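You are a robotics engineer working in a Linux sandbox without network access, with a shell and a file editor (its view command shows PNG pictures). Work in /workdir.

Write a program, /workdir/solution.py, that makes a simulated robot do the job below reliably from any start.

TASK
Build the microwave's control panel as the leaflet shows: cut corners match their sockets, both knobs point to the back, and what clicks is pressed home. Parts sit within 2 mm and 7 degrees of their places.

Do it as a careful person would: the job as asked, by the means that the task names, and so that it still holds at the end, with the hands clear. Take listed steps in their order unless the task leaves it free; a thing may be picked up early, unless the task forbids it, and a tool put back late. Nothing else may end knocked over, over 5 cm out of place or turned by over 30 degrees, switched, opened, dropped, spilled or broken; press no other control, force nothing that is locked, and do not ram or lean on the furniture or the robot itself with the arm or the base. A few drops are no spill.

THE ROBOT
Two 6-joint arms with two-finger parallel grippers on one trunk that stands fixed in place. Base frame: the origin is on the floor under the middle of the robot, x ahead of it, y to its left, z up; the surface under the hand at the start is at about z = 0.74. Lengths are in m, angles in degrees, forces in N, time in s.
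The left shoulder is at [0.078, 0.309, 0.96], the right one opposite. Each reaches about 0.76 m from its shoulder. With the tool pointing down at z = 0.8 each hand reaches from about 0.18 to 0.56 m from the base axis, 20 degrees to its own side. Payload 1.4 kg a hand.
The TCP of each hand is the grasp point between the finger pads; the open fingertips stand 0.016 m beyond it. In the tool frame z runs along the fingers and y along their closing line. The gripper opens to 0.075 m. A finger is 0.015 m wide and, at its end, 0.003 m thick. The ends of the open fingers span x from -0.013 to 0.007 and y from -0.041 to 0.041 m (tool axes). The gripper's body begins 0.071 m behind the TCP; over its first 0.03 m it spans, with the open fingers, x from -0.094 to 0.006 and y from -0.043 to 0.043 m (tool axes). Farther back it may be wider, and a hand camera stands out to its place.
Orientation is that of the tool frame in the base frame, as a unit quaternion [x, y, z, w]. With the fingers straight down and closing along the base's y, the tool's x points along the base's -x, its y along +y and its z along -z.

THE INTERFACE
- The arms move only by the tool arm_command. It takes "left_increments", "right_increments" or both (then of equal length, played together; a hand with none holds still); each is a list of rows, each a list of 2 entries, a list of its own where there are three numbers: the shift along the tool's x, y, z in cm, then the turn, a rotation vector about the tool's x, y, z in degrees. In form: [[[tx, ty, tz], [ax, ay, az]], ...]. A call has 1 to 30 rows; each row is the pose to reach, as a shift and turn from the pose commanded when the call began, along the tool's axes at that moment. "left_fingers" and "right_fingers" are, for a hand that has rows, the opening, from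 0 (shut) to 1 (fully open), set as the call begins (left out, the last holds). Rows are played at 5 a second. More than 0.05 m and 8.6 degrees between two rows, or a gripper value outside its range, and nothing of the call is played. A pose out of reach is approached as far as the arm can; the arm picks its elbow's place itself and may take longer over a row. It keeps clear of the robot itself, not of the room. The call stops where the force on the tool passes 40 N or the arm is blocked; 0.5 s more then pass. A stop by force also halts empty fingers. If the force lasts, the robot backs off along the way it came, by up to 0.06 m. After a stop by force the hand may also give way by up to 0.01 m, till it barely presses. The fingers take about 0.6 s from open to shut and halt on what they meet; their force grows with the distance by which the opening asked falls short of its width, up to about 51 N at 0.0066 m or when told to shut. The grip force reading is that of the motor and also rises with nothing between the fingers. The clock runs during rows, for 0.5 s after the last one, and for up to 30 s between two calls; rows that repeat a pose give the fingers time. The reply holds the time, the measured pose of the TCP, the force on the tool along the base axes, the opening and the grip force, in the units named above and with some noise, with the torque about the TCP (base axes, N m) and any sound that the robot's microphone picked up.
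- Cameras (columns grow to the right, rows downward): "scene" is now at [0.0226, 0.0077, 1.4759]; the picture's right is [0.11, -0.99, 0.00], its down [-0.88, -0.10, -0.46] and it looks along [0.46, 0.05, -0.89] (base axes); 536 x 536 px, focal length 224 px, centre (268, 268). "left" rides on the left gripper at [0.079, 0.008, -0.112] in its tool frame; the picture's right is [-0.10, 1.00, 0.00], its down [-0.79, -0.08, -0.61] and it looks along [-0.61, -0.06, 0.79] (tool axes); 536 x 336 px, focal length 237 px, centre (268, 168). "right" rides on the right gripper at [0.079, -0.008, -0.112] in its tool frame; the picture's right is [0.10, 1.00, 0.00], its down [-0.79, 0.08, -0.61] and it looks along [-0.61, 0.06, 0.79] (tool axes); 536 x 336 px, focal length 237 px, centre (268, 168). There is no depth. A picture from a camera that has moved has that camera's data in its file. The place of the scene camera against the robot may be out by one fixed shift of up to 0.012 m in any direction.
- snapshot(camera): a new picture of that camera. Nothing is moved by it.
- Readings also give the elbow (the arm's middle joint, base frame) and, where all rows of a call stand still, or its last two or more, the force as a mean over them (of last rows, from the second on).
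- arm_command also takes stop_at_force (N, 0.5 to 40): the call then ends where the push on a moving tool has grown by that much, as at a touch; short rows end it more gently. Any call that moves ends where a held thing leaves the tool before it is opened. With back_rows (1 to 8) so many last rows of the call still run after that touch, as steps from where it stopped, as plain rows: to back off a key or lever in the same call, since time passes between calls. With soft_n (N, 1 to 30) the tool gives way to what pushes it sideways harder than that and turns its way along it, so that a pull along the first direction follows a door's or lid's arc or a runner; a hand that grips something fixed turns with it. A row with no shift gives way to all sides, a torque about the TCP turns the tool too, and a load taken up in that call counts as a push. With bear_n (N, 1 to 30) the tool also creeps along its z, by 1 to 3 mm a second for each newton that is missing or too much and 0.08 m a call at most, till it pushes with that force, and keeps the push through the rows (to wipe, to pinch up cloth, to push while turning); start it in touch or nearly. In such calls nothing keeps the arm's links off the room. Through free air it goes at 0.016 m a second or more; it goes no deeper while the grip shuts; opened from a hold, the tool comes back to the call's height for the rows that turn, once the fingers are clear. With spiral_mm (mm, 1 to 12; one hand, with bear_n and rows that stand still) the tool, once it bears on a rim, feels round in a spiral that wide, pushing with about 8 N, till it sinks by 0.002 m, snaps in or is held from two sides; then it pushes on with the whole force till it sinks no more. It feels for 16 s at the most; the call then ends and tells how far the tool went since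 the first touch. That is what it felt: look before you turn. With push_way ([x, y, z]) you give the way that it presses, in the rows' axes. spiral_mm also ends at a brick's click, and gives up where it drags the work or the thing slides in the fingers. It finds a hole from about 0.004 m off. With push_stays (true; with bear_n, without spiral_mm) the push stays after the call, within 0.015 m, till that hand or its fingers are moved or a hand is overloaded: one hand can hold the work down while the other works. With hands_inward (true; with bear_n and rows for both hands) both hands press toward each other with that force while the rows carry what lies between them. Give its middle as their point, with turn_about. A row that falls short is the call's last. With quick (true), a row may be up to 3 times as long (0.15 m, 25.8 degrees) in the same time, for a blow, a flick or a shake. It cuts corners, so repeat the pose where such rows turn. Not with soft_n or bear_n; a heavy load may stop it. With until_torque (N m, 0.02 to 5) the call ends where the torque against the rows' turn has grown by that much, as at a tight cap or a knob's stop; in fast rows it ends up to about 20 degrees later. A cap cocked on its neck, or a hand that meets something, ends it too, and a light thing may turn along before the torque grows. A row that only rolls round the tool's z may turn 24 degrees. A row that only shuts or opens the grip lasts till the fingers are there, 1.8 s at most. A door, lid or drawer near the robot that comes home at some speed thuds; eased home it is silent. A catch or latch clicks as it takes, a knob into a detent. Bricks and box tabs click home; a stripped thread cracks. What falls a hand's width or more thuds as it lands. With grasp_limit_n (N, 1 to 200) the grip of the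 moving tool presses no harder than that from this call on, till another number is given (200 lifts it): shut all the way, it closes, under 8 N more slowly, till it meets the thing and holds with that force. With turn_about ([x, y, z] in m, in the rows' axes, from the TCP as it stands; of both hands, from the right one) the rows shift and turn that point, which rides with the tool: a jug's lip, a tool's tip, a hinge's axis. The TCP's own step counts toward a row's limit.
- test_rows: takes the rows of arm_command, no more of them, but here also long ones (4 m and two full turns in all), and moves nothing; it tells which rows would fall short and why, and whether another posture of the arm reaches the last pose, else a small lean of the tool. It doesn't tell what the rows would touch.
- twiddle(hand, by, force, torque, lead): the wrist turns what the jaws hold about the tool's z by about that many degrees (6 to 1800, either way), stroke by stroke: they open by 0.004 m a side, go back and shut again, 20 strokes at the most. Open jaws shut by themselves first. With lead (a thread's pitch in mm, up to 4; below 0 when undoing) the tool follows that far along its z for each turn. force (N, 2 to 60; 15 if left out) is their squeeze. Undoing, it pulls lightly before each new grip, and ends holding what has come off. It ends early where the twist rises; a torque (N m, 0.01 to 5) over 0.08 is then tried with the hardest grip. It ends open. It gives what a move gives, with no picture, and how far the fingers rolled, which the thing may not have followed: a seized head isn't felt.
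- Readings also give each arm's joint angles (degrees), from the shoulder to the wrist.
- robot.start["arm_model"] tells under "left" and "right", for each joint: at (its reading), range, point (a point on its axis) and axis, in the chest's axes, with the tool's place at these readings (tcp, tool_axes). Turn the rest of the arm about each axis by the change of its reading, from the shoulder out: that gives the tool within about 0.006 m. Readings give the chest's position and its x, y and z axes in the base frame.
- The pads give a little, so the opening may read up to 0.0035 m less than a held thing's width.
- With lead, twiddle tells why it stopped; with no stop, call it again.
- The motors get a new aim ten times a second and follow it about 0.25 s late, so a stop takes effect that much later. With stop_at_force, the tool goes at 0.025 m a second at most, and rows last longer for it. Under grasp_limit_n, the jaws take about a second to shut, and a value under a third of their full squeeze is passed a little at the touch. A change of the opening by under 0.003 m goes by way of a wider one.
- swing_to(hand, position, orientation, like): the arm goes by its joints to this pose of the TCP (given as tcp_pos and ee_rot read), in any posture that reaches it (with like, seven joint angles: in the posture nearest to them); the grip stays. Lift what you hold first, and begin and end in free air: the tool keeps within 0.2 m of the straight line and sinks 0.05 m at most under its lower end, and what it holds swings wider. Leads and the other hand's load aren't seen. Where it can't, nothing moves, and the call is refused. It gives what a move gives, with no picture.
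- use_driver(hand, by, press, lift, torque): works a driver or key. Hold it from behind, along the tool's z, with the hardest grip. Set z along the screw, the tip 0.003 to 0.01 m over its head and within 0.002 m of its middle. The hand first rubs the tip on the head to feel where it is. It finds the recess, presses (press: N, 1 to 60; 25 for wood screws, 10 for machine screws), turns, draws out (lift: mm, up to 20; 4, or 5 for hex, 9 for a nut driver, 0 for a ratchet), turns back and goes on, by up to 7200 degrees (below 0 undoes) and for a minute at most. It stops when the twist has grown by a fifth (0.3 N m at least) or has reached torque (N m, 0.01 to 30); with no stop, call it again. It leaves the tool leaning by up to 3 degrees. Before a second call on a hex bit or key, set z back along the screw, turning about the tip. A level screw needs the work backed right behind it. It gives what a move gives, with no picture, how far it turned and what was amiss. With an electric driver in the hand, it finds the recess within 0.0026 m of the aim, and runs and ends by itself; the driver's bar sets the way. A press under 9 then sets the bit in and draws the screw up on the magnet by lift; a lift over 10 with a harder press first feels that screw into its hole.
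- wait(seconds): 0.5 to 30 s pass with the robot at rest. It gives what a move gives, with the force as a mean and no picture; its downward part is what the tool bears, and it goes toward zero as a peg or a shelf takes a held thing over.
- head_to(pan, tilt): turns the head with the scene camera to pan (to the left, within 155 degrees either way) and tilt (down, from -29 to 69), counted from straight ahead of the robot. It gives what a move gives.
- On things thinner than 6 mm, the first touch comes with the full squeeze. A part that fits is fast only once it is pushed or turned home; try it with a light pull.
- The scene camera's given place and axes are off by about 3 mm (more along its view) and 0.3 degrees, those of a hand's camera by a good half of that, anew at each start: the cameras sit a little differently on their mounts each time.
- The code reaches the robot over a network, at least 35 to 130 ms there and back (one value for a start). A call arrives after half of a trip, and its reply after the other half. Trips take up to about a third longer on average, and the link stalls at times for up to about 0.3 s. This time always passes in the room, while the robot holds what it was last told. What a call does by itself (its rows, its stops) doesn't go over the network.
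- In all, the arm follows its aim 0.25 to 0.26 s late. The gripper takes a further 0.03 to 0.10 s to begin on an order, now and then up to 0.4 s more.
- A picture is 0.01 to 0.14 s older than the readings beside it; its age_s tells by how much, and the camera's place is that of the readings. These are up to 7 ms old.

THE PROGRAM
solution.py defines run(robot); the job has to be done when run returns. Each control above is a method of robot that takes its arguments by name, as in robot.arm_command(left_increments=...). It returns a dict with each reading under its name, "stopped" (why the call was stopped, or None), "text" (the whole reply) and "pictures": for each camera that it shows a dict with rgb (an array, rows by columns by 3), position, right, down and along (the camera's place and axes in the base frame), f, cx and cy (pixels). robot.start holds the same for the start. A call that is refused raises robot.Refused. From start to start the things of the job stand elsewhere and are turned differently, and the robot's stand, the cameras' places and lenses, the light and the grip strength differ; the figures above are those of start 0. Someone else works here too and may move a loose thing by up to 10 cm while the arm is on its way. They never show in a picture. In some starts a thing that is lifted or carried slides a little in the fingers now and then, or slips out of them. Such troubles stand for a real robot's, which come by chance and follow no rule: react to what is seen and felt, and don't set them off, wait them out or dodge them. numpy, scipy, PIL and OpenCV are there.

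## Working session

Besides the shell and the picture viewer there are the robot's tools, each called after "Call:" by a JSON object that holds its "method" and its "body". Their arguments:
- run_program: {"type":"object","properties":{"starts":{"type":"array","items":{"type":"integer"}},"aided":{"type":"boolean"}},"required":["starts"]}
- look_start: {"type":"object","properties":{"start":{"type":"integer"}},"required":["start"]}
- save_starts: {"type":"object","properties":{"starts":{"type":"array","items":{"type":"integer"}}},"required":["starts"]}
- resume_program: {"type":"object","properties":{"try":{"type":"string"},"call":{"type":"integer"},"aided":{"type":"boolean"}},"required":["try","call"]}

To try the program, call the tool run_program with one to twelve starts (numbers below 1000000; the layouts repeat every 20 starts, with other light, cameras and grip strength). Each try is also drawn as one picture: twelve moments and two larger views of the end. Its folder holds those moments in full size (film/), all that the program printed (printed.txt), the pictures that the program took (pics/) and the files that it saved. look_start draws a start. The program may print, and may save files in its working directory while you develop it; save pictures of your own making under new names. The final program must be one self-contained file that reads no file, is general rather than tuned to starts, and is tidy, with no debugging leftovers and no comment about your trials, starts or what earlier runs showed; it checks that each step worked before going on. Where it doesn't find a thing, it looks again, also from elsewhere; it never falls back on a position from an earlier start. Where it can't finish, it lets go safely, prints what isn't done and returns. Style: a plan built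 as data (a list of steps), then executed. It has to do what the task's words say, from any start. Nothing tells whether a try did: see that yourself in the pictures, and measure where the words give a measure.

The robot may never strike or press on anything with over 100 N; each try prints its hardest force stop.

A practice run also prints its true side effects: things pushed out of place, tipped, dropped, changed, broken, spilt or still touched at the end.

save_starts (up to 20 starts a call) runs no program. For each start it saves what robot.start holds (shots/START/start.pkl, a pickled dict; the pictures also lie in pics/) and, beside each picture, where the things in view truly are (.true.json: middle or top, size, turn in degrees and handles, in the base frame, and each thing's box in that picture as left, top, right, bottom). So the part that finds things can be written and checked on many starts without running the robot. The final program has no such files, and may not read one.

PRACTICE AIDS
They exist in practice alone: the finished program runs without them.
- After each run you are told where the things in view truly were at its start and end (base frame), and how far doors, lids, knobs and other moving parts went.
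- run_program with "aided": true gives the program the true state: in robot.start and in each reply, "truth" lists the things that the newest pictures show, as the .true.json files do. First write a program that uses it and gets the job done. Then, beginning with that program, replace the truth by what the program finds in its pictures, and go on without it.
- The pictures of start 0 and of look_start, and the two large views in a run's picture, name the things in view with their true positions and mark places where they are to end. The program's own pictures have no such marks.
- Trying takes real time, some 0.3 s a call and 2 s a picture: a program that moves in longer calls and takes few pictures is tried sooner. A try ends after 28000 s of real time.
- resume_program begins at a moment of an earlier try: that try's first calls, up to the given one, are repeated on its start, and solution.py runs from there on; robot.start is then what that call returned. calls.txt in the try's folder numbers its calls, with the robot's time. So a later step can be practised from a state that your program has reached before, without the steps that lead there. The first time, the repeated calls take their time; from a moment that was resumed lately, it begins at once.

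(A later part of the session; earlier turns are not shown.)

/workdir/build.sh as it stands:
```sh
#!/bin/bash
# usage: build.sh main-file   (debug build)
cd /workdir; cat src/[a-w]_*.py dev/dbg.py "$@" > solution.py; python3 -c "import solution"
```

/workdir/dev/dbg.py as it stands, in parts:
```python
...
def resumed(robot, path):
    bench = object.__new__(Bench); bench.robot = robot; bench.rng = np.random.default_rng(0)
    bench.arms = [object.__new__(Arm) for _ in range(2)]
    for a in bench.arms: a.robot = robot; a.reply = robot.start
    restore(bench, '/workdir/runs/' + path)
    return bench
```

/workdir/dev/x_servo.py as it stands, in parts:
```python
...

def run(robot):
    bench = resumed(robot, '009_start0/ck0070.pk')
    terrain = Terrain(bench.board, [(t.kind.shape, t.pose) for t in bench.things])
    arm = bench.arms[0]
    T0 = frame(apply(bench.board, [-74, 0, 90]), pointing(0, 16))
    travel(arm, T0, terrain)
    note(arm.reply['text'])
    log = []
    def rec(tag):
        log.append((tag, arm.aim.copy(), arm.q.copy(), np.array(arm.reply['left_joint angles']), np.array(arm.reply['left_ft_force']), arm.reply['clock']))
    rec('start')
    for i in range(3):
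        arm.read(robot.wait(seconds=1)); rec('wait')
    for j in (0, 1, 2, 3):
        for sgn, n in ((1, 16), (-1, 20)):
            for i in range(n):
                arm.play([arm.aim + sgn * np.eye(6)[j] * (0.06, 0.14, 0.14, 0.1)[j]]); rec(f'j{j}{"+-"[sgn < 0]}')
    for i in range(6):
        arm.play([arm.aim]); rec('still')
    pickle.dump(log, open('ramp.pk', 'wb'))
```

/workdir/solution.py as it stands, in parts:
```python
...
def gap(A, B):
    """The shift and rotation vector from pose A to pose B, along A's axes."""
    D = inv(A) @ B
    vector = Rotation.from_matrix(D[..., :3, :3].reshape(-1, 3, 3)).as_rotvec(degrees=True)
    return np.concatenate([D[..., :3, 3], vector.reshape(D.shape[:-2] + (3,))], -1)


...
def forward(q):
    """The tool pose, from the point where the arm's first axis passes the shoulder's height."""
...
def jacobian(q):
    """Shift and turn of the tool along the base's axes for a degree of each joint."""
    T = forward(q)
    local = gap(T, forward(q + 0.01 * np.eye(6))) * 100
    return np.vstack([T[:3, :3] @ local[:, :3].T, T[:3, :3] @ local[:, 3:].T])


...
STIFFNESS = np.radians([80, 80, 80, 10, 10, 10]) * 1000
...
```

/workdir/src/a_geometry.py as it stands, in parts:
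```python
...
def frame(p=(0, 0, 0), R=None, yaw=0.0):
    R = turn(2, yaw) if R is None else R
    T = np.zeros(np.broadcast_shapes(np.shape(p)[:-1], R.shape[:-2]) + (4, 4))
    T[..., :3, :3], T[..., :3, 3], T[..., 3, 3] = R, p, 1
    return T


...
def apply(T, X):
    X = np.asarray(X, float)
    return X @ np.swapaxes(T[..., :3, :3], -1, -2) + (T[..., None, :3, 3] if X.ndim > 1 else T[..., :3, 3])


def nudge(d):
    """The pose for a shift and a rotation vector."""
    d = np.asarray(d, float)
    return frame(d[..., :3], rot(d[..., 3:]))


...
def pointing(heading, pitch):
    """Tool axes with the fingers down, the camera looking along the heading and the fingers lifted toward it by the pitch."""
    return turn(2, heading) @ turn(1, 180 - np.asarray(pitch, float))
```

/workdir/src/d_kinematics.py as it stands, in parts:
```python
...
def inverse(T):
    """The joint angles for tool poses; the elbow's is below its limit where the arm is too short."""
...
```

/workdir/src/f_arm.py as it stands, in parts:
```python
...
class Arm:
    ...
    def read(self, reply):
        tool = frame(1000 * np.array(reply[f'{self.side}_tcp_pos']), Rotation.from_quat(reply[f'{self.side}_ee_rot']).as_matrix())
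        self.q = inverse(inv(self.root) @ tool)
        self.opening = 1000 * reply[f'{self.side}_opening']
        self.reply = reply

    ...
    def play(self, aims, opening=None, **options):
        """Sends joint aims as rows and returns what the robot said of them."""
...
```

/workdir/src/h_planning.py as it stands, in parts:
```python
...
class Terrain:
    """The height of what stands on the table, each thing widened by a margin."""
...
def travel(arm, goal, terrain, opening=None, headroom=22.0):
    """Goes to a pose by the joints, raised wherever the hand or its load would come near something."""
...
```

View /tmp/z.png

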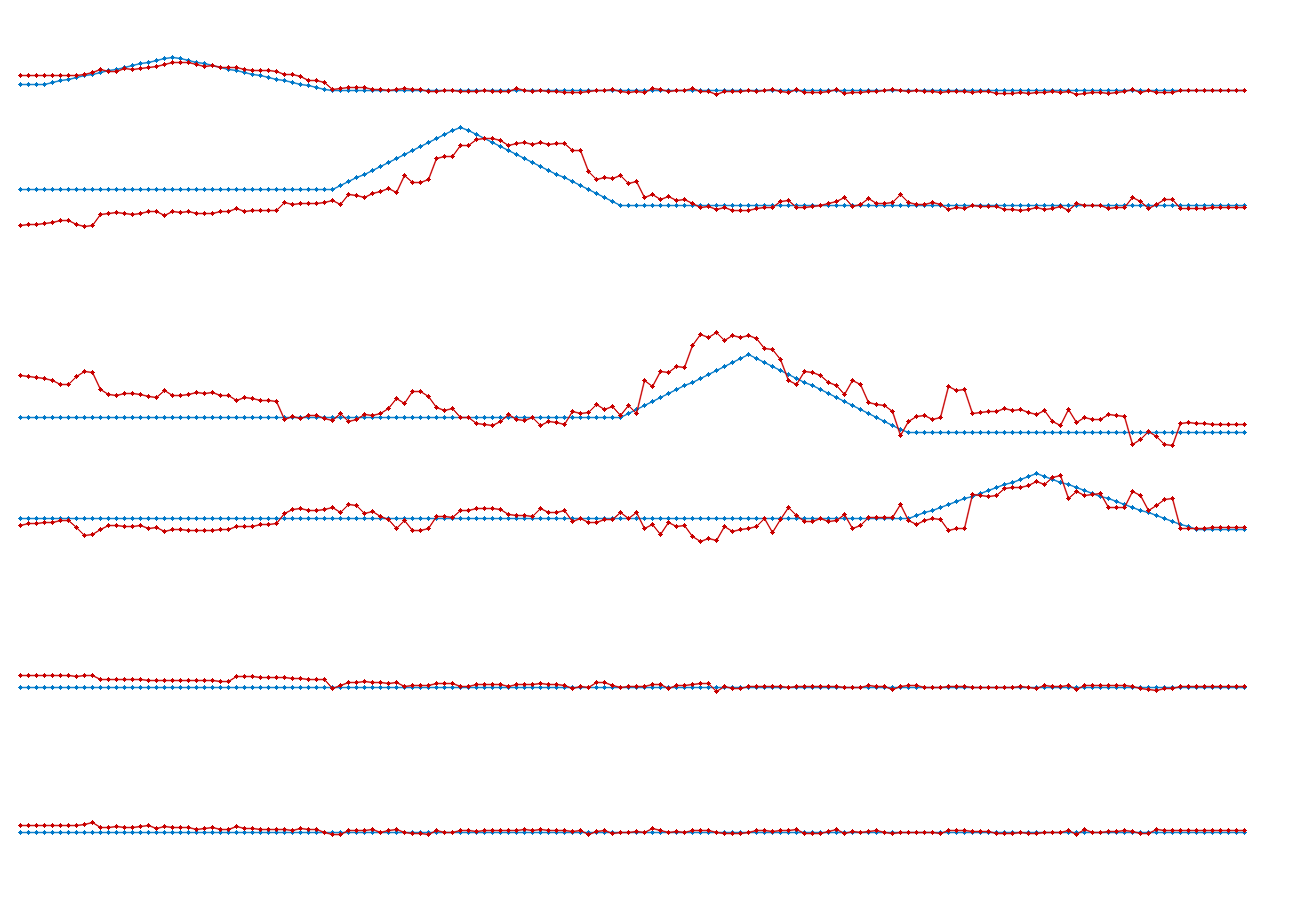

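```bash
cd /workdir; python3 - <<'E'
import pickle,numpy as np,cv2
from solution import *
L=pickle.load(open('/workdir/runs/012_start0/ramp.pk','rb'))
np.set_printoptions(precision=2,suppress=True,linewidth=200)
rows=[]
for tag,aim,q,ja,F,t in L:
    J=jacobian(q); J=np.vstack([np.degrees(J[:3])/1000,J[3:]])
    w=np.linalg.solve(J.T,-STIFFNESS/1000*(aim-q))
    rows.append(np.r_[w[:3],F,(forward(q)[:3,3]-forward(aim)[:3,3]),gap(forward(aim),forward(q))[3:]])
R=np.array(rows)
for l,r in list(zip(L,R))[:30]+list(zip(L,R))[-22:]: print(l[0],r[:3],r[3:6],r[3:6]-r[:3],r[6:9],r[9:])
print((R[:,3:6]-R[:,:3]).std(0),(R[:,3:6]-R[:,:3]).mean(0))
E
```

```text
start [-32.95  19.53  -7.05] [-4.5  2.9 -1. ] [ 28.45 -16.63   6.05] [-2.06  3.14  3.82] [ 0.29  0.24 -0.03]
wait [-32.    18.97  -6.79] [-4.   2.2  0.3] [ 28.   -16.77   7.09] [-2.06  3.04  3.92] [ 0.29  0.24 -0.03]
wait [-31.34  18.58  -6.62] [-3.5  2.4 -0.2] [ 27.84 -16.18   6.42] [-2.06  2.94  3.92] [ 0.29  0.24 -0.03]
wait [-30.68  18.18  -6.46] [-3.9  1.9 -0.5] [ 26.78 -16.28   5.96] [-2.06  2.84  3.92] [ 0.29  0.24 -0.03]
j0+ [-29.55  17.37  -6.16] [-3.9  2.5  0.5] [ 25.65 -14.87   6.66] [-2.21  2.37  3.92] [0.31 0.24 0.03]
j0+ [-26.81  15.66  -5.48] [-4.7  3.5 -0.3] [ 22.11 -12.16   5.18] [-2.27  1.8   3.82] [0.32 0.24 0.08]
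j0+ [-26.89  15.51  -5.48] [-4.3  2.5 -0.7] [ 22.59 -13.01   4.78] [-2.52  1.33  3.82] [0.34 0.24 0.14]
j0+ [-32.3   18.39  -6.84] [-3.   1.9 -1.4] [ 29.3  -16.49   5.44] [-2.58  1.06  3.92] [0.35 0.11 0.2 ]
j0+ [-35.9   20.3   -7.88] [-2.6  1.8 -0.1] [ 33.3  -18.5    7.78] [-2.33  0.49  3.62] [0.49 0.   0.24]
j0+ [-35.01  19.77  -7.65] [-3.2  2.   0.4] [ 31.81 -17.77   8.05] [-2.28  0.41  3.62] [0.5 0.  0.3]
j0+ [-23.16  13.27  -4.89] [-8.2  4.7 -0.8] [14.96 -8.57  4.09] [-0.73  0.74  3.12] [ 0.36 -0.11  0.03]
j0+ [-20.08  11.11  -3.97] [-4.8  2.6  0.2] [15.28 -8.51  4.17] [-1.29 -0.53  3.52] [ 0.39 -0.12  0.2 ]
j0+ [-19.    10.41  -3.69] [-3.7  3.1 -0.6] [15.3  -7.31  3.09] [-1.34 -0.8   3.52] [ 0.4  -0.12  0.26]
j0+ [-20.31  11.18  -4.02] [-4.5  2.1 -0.5] [15.81 -9.08  3.52] [-1.29 -0.57  3.52] [ 0.41 -0.11  0.21]
j0+ [-20.97  11.32  -4.16] [-4.8  3.5 -0.6] [16.17 -7.82  3.56] [-1.64 -1.15  3.52] [ 0.42 -0.11  0.26]
j0+ [-19.88  10.62  -3.89] [-3.4  1.9  0.4] [16.48 -8.72  4.29] [-1.69 -1.42  3.52] [ 0.43 -0.11  0.32]
j0+ [-18.64   9.84  -3.68] [-4.7  3.  -0.6] [13.94 -6.84  3.08] [-1.24 -1.79  3.32] [ 0.45 -0.23  0.38]
j0+ [-18.4    9.57  -3.55] [-1.2  0.6  0.2] [17.2  -8.97  3.75] [-1.39 -2.07  3.52] [ 0.45 -0.23  0.32]
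j0+ [-23.22  12.22  -4.8 ] [-4.6  1.6 -0.3] [ 18.62 -10.62   4.5 ] [-1.64 -1.94  3.32] [ 0.47 -0.23  0.38]
j0+ [-19.01   9.98  -3.8 ] [-3.4  1.9  0.1] [15.61 -8.08  3.9 ] [-1.19 -1.81  3.22] [ 0.47 -0.23  0.33]
j0- [-19.22  10.23  -3.83] [-2.7  1.8 -0.4] [16.52 -8.43  3.43] [-1.04 -1.44  3.32] [ 0.45 -0.23  0.27]
j0- [-19.77  10.73  -4.05] [-4.8  3.3 -0.6] [14.97 -7.43  3.45] [-0.79 -0.97  3.12] [ 0.44 -0.23  0.21]
j0- [-21.33  11.51  -4.36] [-2.9  1.   0.1] [ 18.43 -10.51   4.46] [-1.04 -1.09  3.32] [ 0.42 -0.23  0.15]
j0- [-20.84  11.31  -4.25] [-2.5  1.9 -0.5] [18.34 -9.41  3.75] [-0.99 -1.02  3.32] [ 0.42 -0.23  0.21]
j0- [-20.87  11.58  -4.28] [-2.4  0.8 -0.2] [ 18.47 -10.78   4.08] [-0.64 -0.35  3.32] [ 0.41 -0.23  0.15]
j0- [-19.15  10.58  -3.9 ] [-3.4  1.   1.2] [15.75 -9.58  5.1 ] [-0.59 -0.57  3.12] [ 0.39 -0.23  0.09]
j0- [-19.07  10.72  -3.9 ] [-2.4  1.8 -0.3] [16.67 -8.92  3.6 ] [-0.34 -0.1   3.12] [ 0.38 -0.23  0.03]
j0- [-15.21   8.85  -2.96] [-4.4  1.7 -1. ] [10.81 -7.15  1.96] [-0.19  0.07  3.12] [ 0.49 -0.11  0.07]
j0- [-17.46  10.05  -3.45] [-3.4  1.6 -0.4] [14.06 -8.45  3.05] [-0.43  0.04  3.32] [ 0.48 -0.11  0.02]
j0- [-16.69   9.78  -3.27] [-3.8  2.5 -0.4] [12.89 -7.28  2.87] [-0.18  0.41  3.32] [ 0.46 -0.11 -0.04]
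j3- [-6.   3.  -2.1] [ 1.5 -0.5  0.8] [ 7.5 -3.5  2.9] [-1.62 -0.34 -2.31] [-0.19  0.25  0.13]
j3- [-8.93  4.88 -2.87] [-0.3 -0.5 -0.6] [ 8.63 -5.38  2.27] [-1.9  -0.03 -2.33] [-0.11  0.33  0.25]
j3- [-7.89  4.35 -2.56] [-1.9  1.1 -1.2] [ 5.99 -3.25  1.36] [-2.07  0.37 -2.36] [-0.17  0.42  0.15]
j3- [-7.46  4.09 -2.38] [-1.3  1.9 -0.7] [ 6.16 -2.19  1.68] [-2.45  0.58 -2.28] [-0.22  0.5   0.16]
j3- [-11.83   6.57  -3.57] [ 3.3 -2.   0.6] [15.13 -8.57  4.17] [-1.62 -0.12 -2.01] [-0.04  0.24  0.14]
j3- [-10.92   6.14  -3.33] [-1.9  0.4 -0.9] [ 9.02 -5.74  2.43] [-1.79  0.29 -2.14] [-0.09  0.33  0.15]
j3- [-10.24   5.8   -3.13] [-1.1  1.7 -0.7] [ 9.14 -4.1   2.43] [-2.07  0.59 -2.16] [-0.14  0.41  0.16]
j3- [ 9.48 -5.26  2.45] [-6.6  3.9 -1.2] [-16.08   9.16  -3.65] [-0.84  0.9  -0.69] [-0.2   0.38  0.06]
j3- [ 5.28 -3.24  1.53] [-3.4  2.1 -0.5] [-8.68  5.34 -2.03] [-1.51  0.4  -0.32] [-0.25  0.36  0.08]
j3- [-1.51  0.91 -0.14] [ 4.2 -2.4  1. ] [ 5.71 -3.31  1.14] [-0.09  0.51  0.75] [-0.08 -0.02 -0.06]
j3- [ 2.62 -1.67  0.9 ] [ 2.6 -2.   1.1] [-0.02 -0.33  0.2 ] [-1.06  0.41  0.12] [-0.21  0.19  0.2 ]
j3- [ 8.76 -5.19  2.58] [-2.5  2.7 -0.6] [-11.26   7.89  -3.18] [-1.54  0.52 -0.01] [-0.26  0.39  0.21]
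j3- [10.05 -5.97  3.  ] [-3.4  1.9 -0.2] [-13.45   7.87  -3.2 ] [-1.91  0.62  0.06] [-0.31  0.47  0.23]
j3- [-6.39  3.73 -1.84] [ 2.4 -1.9  0.7] [ 8.79 -5.63  2.54] [-0.58  0.43 -0.67] [-0.03  0.1   0.08]
j3- [-7.05  4.14 -1.98] [ 2.7 -1.7 -0.3] [ 9.75 -5.84  1.68] [-0.96  0.73 -0.71] [-0.08  0.18  0.09]
j3- [-6.2   3.62 -1.71] [-0.7  0.  -0.5] [ 5.5  -3.62  1.21] [-1.33  0.83 -0.74] [-0.13  0.27  0.1 ]
still [-6.2   3.62 -1.71] [0.  0.6 0.6] [ 6.2  -3.02  2.31] [-1.33  0.83 -0.74] [-0.13  0.27  0.1 ]
still [-5.45  3.15 -1.51] [0.  0.4 0.5] [ 5.45 -2.75  2.01] [-1.33  0.73 -0.74] [-0.13  0.27  0.1 ]
still [-5.45  3.15 -1.51] [-0.2 -0.2  0. ] [ 5.25 -3.35  1.51] [-1.33  0.73 -0.74] [-0.13  0.27  0.1 ]
still [-5.45  3.15 -1.51] [-0.2 -0.6  0.2] [ 5.25 -3.75  1.71] [-1.33  0.73 -0.74] [-0.13  0.27  0.1 ]
still [-5.45  3.15 -1.51] [-0.3  0.4  0.1] [ 5.15 -2.75  1.61] [-1.33  0.73 -0.74] [-0.13  0.27  0.1 ]
still [-5.45  3.15 -1.51] [ 0.2 -0.1 -1. ] [ 5.65 -3.25  0.51] [-1.33  0.73 -0.74] [-0.13  0.27  0.1 ]
[10.13  5.81  2.42] [ 8.77 -4.88  2.27]
```

```bash
cd /workdir; python3 - <<'E'
s=open('dev/x_survey.py').read()
head=s[:s.index('def run(robot)')]
open('dev/x_servo.py','w').write(head+'''
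def run(robot):
    bench = resumed(robot, '009_start0/ck0070.pk')
    terrain = Terrain(bench.board, [(t.kind.shape, t.pose) for t in bench.things])
    arm = bench.arms[0]
    T0 = frame(apply(bench.board, [-74, 0, 90]), pointing(0, 16))
    travel(arm, T0, terrain)
    log = []
    def rec(tag):
        r = robot.wait(seconds=0.5); arm.read(r)
        log.append((tag, arm.aim.copy(), arm.q.copy(), np.array(r['left_joint angles']), np.r_[r['left_ft_force'], r['left_moment']], r['clock']))
    def cart(d, reps=1, ramp=1, **o):
        arm.play([inverse(forward(arm.aim) @ nudge(np.array(d) * (k + 1) / ramp)) for k in range(ramp)] + [inverse(forward(arm.aim) @ nudge(d))] * (reps - 1), **o)
    for tag, size, reps, ramp, o in (('tiny', 0.001, 1, 1, {}), ('0.05', 0.05, 1, 1, {}), ('0.2', 0.2, 1, 1, {}), ('0.5', 0.5, 1, 1, {}), ('0.5x4', 0.5, 4, 1, {}), ('0.5 ramp8', 0.5, 1, 8, {}),
                           ('0.5 stop', 0.5, 1, 1, dict(stop_at_force=35)), ('0.5 soft', 0.5, 1, 1, dict(soft_n=30)), ('0.5 quick', 0.5, 1, 1, dict(quick=True))):
        for i in range(12):
            cart([0, size * (-1) ** i, 0, 0, 0, 0], reps, ramp, **o); rec(tag)
    pickle.dump(log, open('ramp.pk', 'wb'))
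''')
E
./build.sh dev/x_servo.py
```

```text
(no output)
```

Call:
{"method": "resume_program", "body": {"try": "009_start0", "call": 70}}

```text
start 0: the program ran to its end; ended at 377 s after 217 calls; force stops 0; side effects: none; picture: runs/013_start0/film.png
truly, at the start (base frame, m): power selector middle [0.571, 0.163, 0.758], turned -176.0 degrees; clockwork timer middle [0.347, 0.347, 0.758], turned -66.0 degrees; stop keycap middle [0.683, 0.011, 0.751], turned 75.0 degrees; start keycap middle [0.553, -0.163, 0.751], turned 163.0 degrees; door plunger middle [0.375, -0.255, 0.756], turned -137.0 degrees; display module middle [0.496, 0.216, 0.749], turned -107.0 degrees; relay middle [0.37, 0.099, 0.748], turned -9.0 degrees; buzzer middle [0.342, 0.18, 0.747], turned -49.0 degrees; line fuse middle [0.502, 0.342, 0.755], turned -62.0 degrees; microswitch middle [0.383, -0.164, 0.748], turned -18.0 degrees; fascia middle [0.618, -0.048, 0.748], turned -90.0 degrees; display bezel middle [0.754, -0.238, 0.746], turned -159.0 degrees; small knob middle [0.278, -0.018, 0.749], turned -98.0 degrees; large knob middle [0.547, -0.353, 0.749], turned -42.0 degrees; grooved block middle [0.502, 0.342, 0.747], turned -62.0 degrees
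truly, at the end (base frame, m): power selector middle [0.571, 0.163, 0.758], turned -176.0 degrees; clockwork timer middle [0.347, 0.347, 0.758], turned -66.0 degrees; start keycap middle [0.553, -0.163, 0.751], turned 163.0 degrees; door plunger middle [0.375, -0.255, 0.756], turned -137.0 degrees; display module middle [0.496, 0.216, 0.749], turned -107.0 degrees; relay middle [0.37, 0.099, 0.748], turned -9.0 degrees; line fuse middle [0.502, 0.342, 0.755], turned -62.0 degrees; microswitch middle [0.49, -0.234, 0.748], turned 51.0 degrees; fascia middle [0.618, -0.048, 0.748], turned -90.0 degrees; display bezel middle [0.754, -0.238, 0.746], turned -159.0 degrees; small knob middle [0.278, -0.018, 0.749], turned -98.0 degrees; large knob middle [0.547, -0.353, 0.749], turned -42.0 degrees; grooved block middle [0.502, 0.342, 0.747], turned -62.0 degrees; leaflet middle [0.829, 0.028, 0.873], turned -86.0 degrees
```

```bash
cd /workdir; cat > dev/ramp.py <<'E'
import pickle,numpy as np,sys
sys.path.insert(0,'/workdir')
from solution import *
L=pickle.load(open(sys.argv[1],'rb'))
np.set_printoptions(precision=2,suppress=True,linewidth=200)
t0=0
for tag,aim,q,ja,F,t in L:
    J=jacobian(q); J=np.vstack([np.degrees(J[:3])/1000,J[3:]])
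    lag=-(J.T@F)/(STIFFNESS/1000)
    print(f'{tag:10s}',round(t-t0,1),'meas-cmd',forward(q)[:3,3]-forward(aim)[:3,3],gap(forward(aim),forward(q))[3:],'lag',lag,'aim err',forward(q+lag)[:3,3]-forward(aim)[:3,3],gap(forward(aim),forward(q+lag))[3:]); t0=t
E
python3 dev/ramp.py runs/013_start0/ramp.pk | awk 'NR%12<8 && NR%12>0'
```

```text
tiny       155.5 meas-cmd [-0.76  2.34  3.52] [ 0.28  0.11 -0.15] lag [ -0.19  -0.99  -1.95 -14.41   0.3   -1.39] aim err [ 59.56 -34.16  35.63] [  9.4  -14.53  -3.44]
tiny       1.9 meas-cmd [0.14 1.74 3.62] [ 0.4   0.11 -0.16] lag [-0.51 -0.71 -1.02 -6.54  1.33 -1.18] aim err [ 25.37 -22.6   18.69] [ 5.88 -6.26 -1.76]
tiny       1.8 meas-cmd [0.24 1.64 3.72] [ 0.4   0.11 -0.16] lag [ 0.02 -0.47 -0.91 -6.64 -0.29 -0.6 ] aim err [ 29.73 -13.46  15.95] [ 4.15 -6.9  -1.77]
tiny       1.9 meas-cmd [0.24 1.54 3.72] [ 0.4   0.   -0.16] lag [-0.43 -0.71 -1.08 -7.12  1.01 -1.05] aim err [ 28.65 -22.42  19.68] [ 5.89 -7.09 -1.82]
tiny       1.8 meas-cmd [0.24 1.44 3.72] [ 0.4   0.   -0.16] lag [-0.47 -0.29 -0.77 -6.23  1.12 -1.01] aim err [ 23.25 -20.36  13.39] [ 5.18 -5.64 -1.54]
tiny       1.9 meas-cmd [-0.26  0.94  4.02] [ 0.3  -0.12 -0.04] lag [-0.42  0.01  0.01 -0.07  0.92 -0.4 ] aim err [-3.15 -5.12  3.94] [ 1.22  0.31 -0.03]
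tiny       1.8 meas-cmd [-0.36  0.84  3.82] [ 0.3  -0.   -0.04] lag [ 0.19 -0.22 -0.35 -2.44 -0.5   0.  ] aim err [11.99 -2.22  8.22] [ 1.31 -2.84 -0.6 ]
0.05       1.9 meas-cmd [-0.55  0.49  3.52] [ 0.3  -0.   -0.04] lag [-0.02 -0.07 -0.25 -2.06 -0.04 -0.35] aim err [ 8.18 -4.6   5.95] [ 1.46 -2.05 -0.66]
0.05       1.8 meas-cmd [-0.56  0.44  3.42] [ 0.3  -0.   -0.04] lag [-0.25  0.17 -0.16 -2.5   0.61 -0.38] aim err [ 7.17 -8.69  3.58] [ 2.14 -1.82 -0.46]
0.05       1.8 meas-cmd [-0.55  0.39  3.42] [ 0.3  -0.   -0.04] lag [-0.16 -0.13 -0.23 -1.61  0.21 -0.14] aim err [ 5.61 -5.34  6.11] [ 1.5  -1.58 -0.26]
0.05       1.9 meas-cmd [-0.56  0.34  3.32] [ 0.3  -0.   -0.04] lag [-0.32  0.21 -0.11 -2.22  0.72 -0.26] aim err [ 5.41 -8.79  2.73] [ 2.06 -1.45 -0.24]
0.05       1.8 meas-cmd [-0.55  0.29  3.32] [ 0.3  -0.   -0.04] lag [-0.15  0.11 -0.04 -1.01  0.09 -0.18] aim err [ 2.45 -3.27  2.86] [ 0.88 -0.77 -0.19]
0.05       1.9 meas-cmd [-0.56  0.04  3.22] [ 0.3  -0.   -0.04] lag [-0.16 -0.48 -0.82 -5.82  0.34 -0.85] aim err [ 23.85 -16.68  14.5 ] [ 4.24 -5.91 -1.59]
0.05       1.8 meas-cmd [-0.55 -0.01  3.22] [ 0.3  -0.   -0.04] lag [-0.02 -0.5  -0.9  -6.4  -0.19 -0.67] aim err [ 27.7  -15.42  15.51] [ 4.08 -6.76 -1.66]
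0.2        1.9 meas-cmd [-0.65 -0.46  2.82] [ 0.3  -0.   -0.04] lag [-0.08 -0.65 -1.04 -7.09  0.16 -0.92] aim err [ 30.14 -19.28  17.84] [ 4.91 -7.41 -1.95]
0.2        1.8 meas-cmd [-0.56 -0.26  2.82] [ 0.3  -0.   -0.04] lag [-0.15 -0.11 -0.55 -4.97  0.24 -0.52] aim err [ 19.31 -13.79   8.72] [ 3.38 -4.69 -1.1 ]
0.2        1.8 meas-cmd [-0.55 -0.46  2.82] [ 0.3  -0.   -0.04] lag [-0.09 -0.41 -0.52 -3.03  0.18 -0.43] aim err [12.84 -9.55 10.07] [ 2.47 -3.3  -0.87]
0.2        1.9 meas-cmd [-0.56 -0.36  2.82] [ 0.3  -0.   -0.04] lag [-0.1  -0.34 -0.49 -3.08 -0.02 -0.57] aim err [13.01 -9.08  9.35] [ 2.27 -3.35 -0.99]
0.2        1.9 meas-cmd [-0.45 -0.56  2.82] [ 0.3  -0.   -0.04] lag [ 0.23 -0.06 -0.45 -4.22 -0.52 -0.45] aim err [18.91 -7.26  7.33] [ 2.17 -4.32 -1.31]
0.2        1.8 meas-cmd [-0.46 -0.36  2.82] [ 0.3  -0.   -0.04] lag [ 0.01 -0.02 -0.37 -3.6  -0.12 -0.37] aim err [14.7  -8.35  6.22] [ 2.2  -3.48 -0.91]
0.2        1.8 meas-cmd [-0.45 -0.66  2.82] [ 0.3  -0.12 -0.04] lag [ 0.22 -0.33 -0.6  -4.2  -0.78 -0.33] aim err [20.13 -7.16 10.48] [ 2.14 -4.9  -1.25]
0.5        1.8 meas-cmd [-0.33 -0.66  2.62] [ 0.3  -0.12 -0.04] lag [ 0.3   0.17 -0.11 -1.95 -0.95 -0.03] aim err [9.7  0.18 2.28] [ 0.34 -2.21 -0.61]
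0.5        2.0 meas-cmd [-0.46 -0.56  2.62] [ 0.32 -0.12  0.08] lag [-0.09 -0.38 -0.58 -3.81  0.25 -0.45] aim err [ 15.9  -11.5   10.37] [ 2.95 -4.07 -0.88]
0.5        1.9 meas-cmd [-0.33 -0.76  2.62] [ 0.3  -0.12 -0.04] lag [-0.04  0.19 -0.04 -1.45  0.22 -0.13] aim err [ 4.42 -4.61  1.6 ] [ 1.15 -1.11 -0.29]
0.5        1.8 meas-cmd [-0.66 -0.66  2.52] [ 0.32 -0.12  0.08] lag [-0.05  0.16  0.1   0.19 -0.13 -0.19] aim err [-2.04 -0.15  0.66] [-0.01  0.2  -0.  ]
0.5        1.9 meas-cmd [-0.63 -1.16  2.52] [ 0.32 -0.12  0.08] lag [ 0.04 -0.04 -0.12 -0.91 -0.14 -0.17] aim err [ 3.66 -2.74  3.69] [ 0.72 -1.1  -0.26]
0.5        1.8 meas-cmd [-0.76 -0.66  2.42] [ 0.31 -0.    0.08] lag [-0.14  0.39  0.23  0.25  0.37 -0.31] aim err [-4.39 -1.56 -1.99] [0.23 0.93 0.01]
0.5        1.9 meas-cmd [-0.53 -0.76  2.32] [ 0.2  -0.01  0.09] lag [ 0.36  0.26  0.03 -0.99 -1.12  0.21] aim err [5.68 3.46 0.19] [-0.51 -1.16 -0.14]
0.5x4      2.4 meas-cmd [-0.93 -1.16  2.22] [ 0.2  -0.01  0.09] lag [-0.02  0.07  0.34  3.06 -0.1   0.19] aim err [-13.8    6.14  -0.24] [-1.61  2.92  0.73]
0.5x4      2.5 meas-cmd [-0.76 -0.36  2.12] [ 0.2  -0.01  0.09] lag [-0.15 -0.03  0.13  1.57  0.32  0.02] aim err [-8.19  1.1   1.56] [-0.32  1.58  0.47]
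0.5x4      2.4 meas-cmd [-0.83 -0.86  2.02] [ 0.2  -0.01  0.09] lag [-0.27 -0.04 -0.    0.1   0.8  -0.23] aim err [-3.43 -5.04  2.36] [0.92 0.45 0.14]
0.5x4      2.5 meas-cmd [-0.86 -0.66  2.02] [ 0.2  -0.01  0.09] lag [-0.22 -0.37 -0.48 -2.87  0.66 -0.41] aim err [ 10.47 -11.58   8.67] [ 2.7  -2.86 -0.55]
0.5x4      2.4 meas-cmd [-0.73 -0.86  1.92] [ 0.2  -0.01  0.09] lag [ 0.04 -0.02 -0.11 -0.98 -0.12 -0.18] aim err [ 3.72 -2.61  2.84] [ 0.64 -1.01 -0.27]
0.5x4      2.4 meas-cmd [-0.66 -0.36  1.82] [ 0.2  -0.01  0.09] lag [ 0.06 -0.08 -0.17 -1.31 -0.27 -0.18] aim err [ 5.67 -2.44  3.72] [ 0.73 -1.48 -0.35]
0.5x4      2.5 meas-cmd [-0.73 -0.76  1.82] [ 0.2  -0.01  0.09] lag [-0.43  0.1  -0.04 -1.05  1.07 -0.47] aim err [-0.22 -9.41  1.5 ] [ 1.73 -0.3  -0.06]
0.5 ramp8  3.2 meas-cmd [-0.93 -1.46  1.72] [ 0.2  -0.01  0.09] lag [ 0.13 -0.37 -0.34 -1.54 -0.71  0.02] aim err [ 8.3  -2.78  6.99] [ 0.68 -2.28 -0.31]
0.5 ramp8  3.2 meas-cmd [-0.86 -1.06  1.72] [ 0.2  -0.01  0.09] lag [ 0.06 -0.11 -0.24 -1.83 -0.23 -0.24] aim err [ 7.72 -4.46  4.36] [ 1.08 -1.99 -0.48]
0.5 ramp8  3.3 meas-cmd [-0.73 -0.86  1.62] [ 0.2  -0.01  0.09] lag [-0.07  0.41  0.3   0.96  0.04  0.07] aim err [-6.63  1.55 -3.41] [-0.59  1.45  0.45]
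0.5 ramp8  3.3 meas-cmd [-1.66 -0.56  0.72] [0.08 0.23 0.11] lag [-0.11 -0.15 -0.08 -0.04  0.02  0.05] aim err [-1.45 -1.79  2.35] [0.25 0.02 0.23]
0.5 ramp8  3.2 meas-cmd [-1.13 -0.26  0.42] [ 0.07  0.23 -0.  ] lag [-0.12 -0.13 -0.21 -1.5   0.15 -0.3 ] aim err [ 4.81 -5.44  2.97] [ 1.15 -1.26 -0.41]
0.5 ramp8  3.3 meas-cmd [-1.16  0.04  0.42] [0.19 0.24 0.1 ] lag [-0.02 -0.36 -0.52 -3.31 -0.14 -0.27] aim err [14.   -8.07  7.31] [ 2.17 -3.43 -0.68]
0.5 ramp8  3.2 meas-cmd [-1.13 -0.56  0.52] [0.2  0.11 0.09] lag [-0.32 -0.46 -0.45 -2.06  0.73 -0.11] aim err [  6.68 -10.61   7.4 ] [ 2.39 -2.07 -0.06]
0.5 stop   1.9 meas-cmd [-1.43 -0.86  0.22] [0.2  0.11 0.09] lag [-0.13  0.22  0.45  3.29  0.37  0.04] aim err [-17.     5.17  -3.92] [-1.44  3.69  0.74]
0.5 stop   1.8 meas-cmd [-1.56 -0.56  0.12] [0.2  0.11 0.09] lag [ 0.17  0.19  0.12  0.21 -0.47 -0.05] aim err [-1.76  2.77 -2.07] [-0.51  0.31 -0.06]
0.5 stop   1.9 meas-cmd [-1.33 -0.86  0.32] [0.08 0.11 0.11] lag [-0.5   0.39  0.31  1.15  1.16 -0.16] aim err [-11.35  -4.38  -4.55] [0.27 2.28 0.65]
0.5 stop   1.8 meas-cmd [-1.46 -0.36  0.32] [0.08 0.11 0.11] lag [ 0.13  0.27  0.17  0.37 -0.19  0.07] aim err [-3.18  2.55 -2.82] [-0.51  0.7   0.16]
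0.5 stop   1.9 meas-cmd [-1.43 -0.86  0.32] [0.08 0.23 0.11] lag [-0.33  0.04  0.23  2.18  1.03 -0.02] aim err [-13.4   -1.07  -1.24] [-0.18  2.84  0.7 ]
0.5 stop   1.8 meas-cmd [-1.46 -0.36  0.22] [0.08 0.23 0.11] lag [-0.14 -0.52 -0.3  -0.37  0.38 -0.17] aim err [ 0.86 -4.42  6.16] [ 1.04 -0.59 -0.07]
0.5 stop   1.8 meas-cmd [-1.43 -0.86  0.22] [0.08 0.23 0.11] lag [ 0.42 -0.31 -0.16  0.04 -1.05  0.19] aim err [2.77 4.71 3.56] [-0.72 -0.66 -0.16]
0.5 soft   1.8 meas-cmd [-1.23 -0.96  0.42] [0.08 0.11 0.11] lag [-0.25 -0.25 -0.54 -4.16  0.53 -0.39] aim err [ 14.95 -14.47   6.9 ] [ 3.1  -3.85 -0.64]
0.5 soft   1.9 meas-cmd [-1.26 -0.46  0.52] [0.08 0.11 0.11] lag [-0.07 -0.23 -0.45 -3.31  0.   -0.31] aim err [12.93 -9.1   5.87] [ 2.1  -3.3  -0.64]
0.5 soft   1.8 meas-cmd [-1.13 -0.96  0.52] [0.08 0.11 0.11] lag [ 0.14 -0.49 -0.61 -3.61 -0.48 -0.28] aim err [16.82 -7.88  9.18] [ 2.   -4.17 -0.92]
0.5 soft   1.9 meas-cmd [-1.16 -0.46  0.62] [0.08 0.11 0.11] lag [-0.1  -0.34 -0.5  -3.15  0.22 -0.33] aim err [12.39 -9.84  7.16] [ 2.31 -3.19 -0.62]
0.5 soft   1.8 meas-cmd [-1.03 -1.06  0.62] [0.2  0.11 0.09] lag [-0.06 -0.28 -0.41 -2.62 -0.03 -0.17] aim err [10.61 -8.05  5.91] [ 1.84 -2.74 -0.43]
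0.5 soft   1.8 meas-cmd [-1.06 -0.56  0.62] [0.2  0.11 0.09] lag [-0.05 -0.42 -0.49 -2.63  0.04 -0.42] aim err [11.11 -8.15  7.57] [ 2.03 -2.9  -0.72]
0.5 soft   1.9 meas-cmd [-1.03 -0.86  0.62] [0.2  0.11 0.09] lag [ 0.01  0.16  0.01 -0.76 -0.26 -0.14] aim err [ 1.88 -1.63 -0.64] [ 0.27 -0.53 -0.13]
0.5 quick  1.8 meas-cmd [-1.03 -0.86  0.62] [0.2  0.11 0.09] lag [-0.02  0.03 -0.14 -1.61  0.08 -0.41] aim err [ 5.28 -5.1   1.51] [ 1.13 -1.32 -0.51]
0.5 quick  1.8 meas-cmd [-1.06 -0.36  0.62] [0.2  0.11 0.09] lag [-0.25 -0.06 -0.14 -1.11  0.56 -0.23] aim err [ 1.88 -6.56  2.16] [ 1.4  -0.73 -0.05]
0.5 quick  1.9 meas-cmd [-1.03 -0.86  0.62] [0.08 0.11 0.11] lag [-0.4  -0.03 -0.13 -1.17  0.93 -0.26] aim err [ 0.82 -9.3   1.83] [ 1.65 -0.55  0.08]
0.5 quick  1.8 meas-cmd [-1.26 -0.26  0.72] [0.08 0.23 0.11] lag [-0.1  -0.43 -0.7  -4.7   0.12 -0.69] aim err [ 19.1  -13.33   9.98] [ 3.16 -4.69 -1.2 ]
0.5 quick  1.9 meas-cmd [-1.13 -0.86  0.72] [0.08 0.11 0.11] lag [ 0.04 -0.23 -0.41 -2.85 -0.17 -0.16] aim err [11.89 -7.1   5.66] [ 1.67 -2.97 -0.53]
0.5 quick  1.8 meas-cmd [-1.16 -0.36  0.82] [0.08 0.11 0.11] lag [-0.18 -0.48 -0.64 -4.    0.22 -0.48] aim err [ 15.96 -12.7    9.81] [ 2.91 -4.16 -0.83]
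0.5 quick  1.9 meas-cmd [-1.03 -0.86  0.82] [-0.05  0.1   0.01] lag [-0.16 -0.03 -0.09 -0.69  0.51 -0.29] aim err [ 0.55 -5.24  1.69] [ 0.84 -0.33 -0.23]
```

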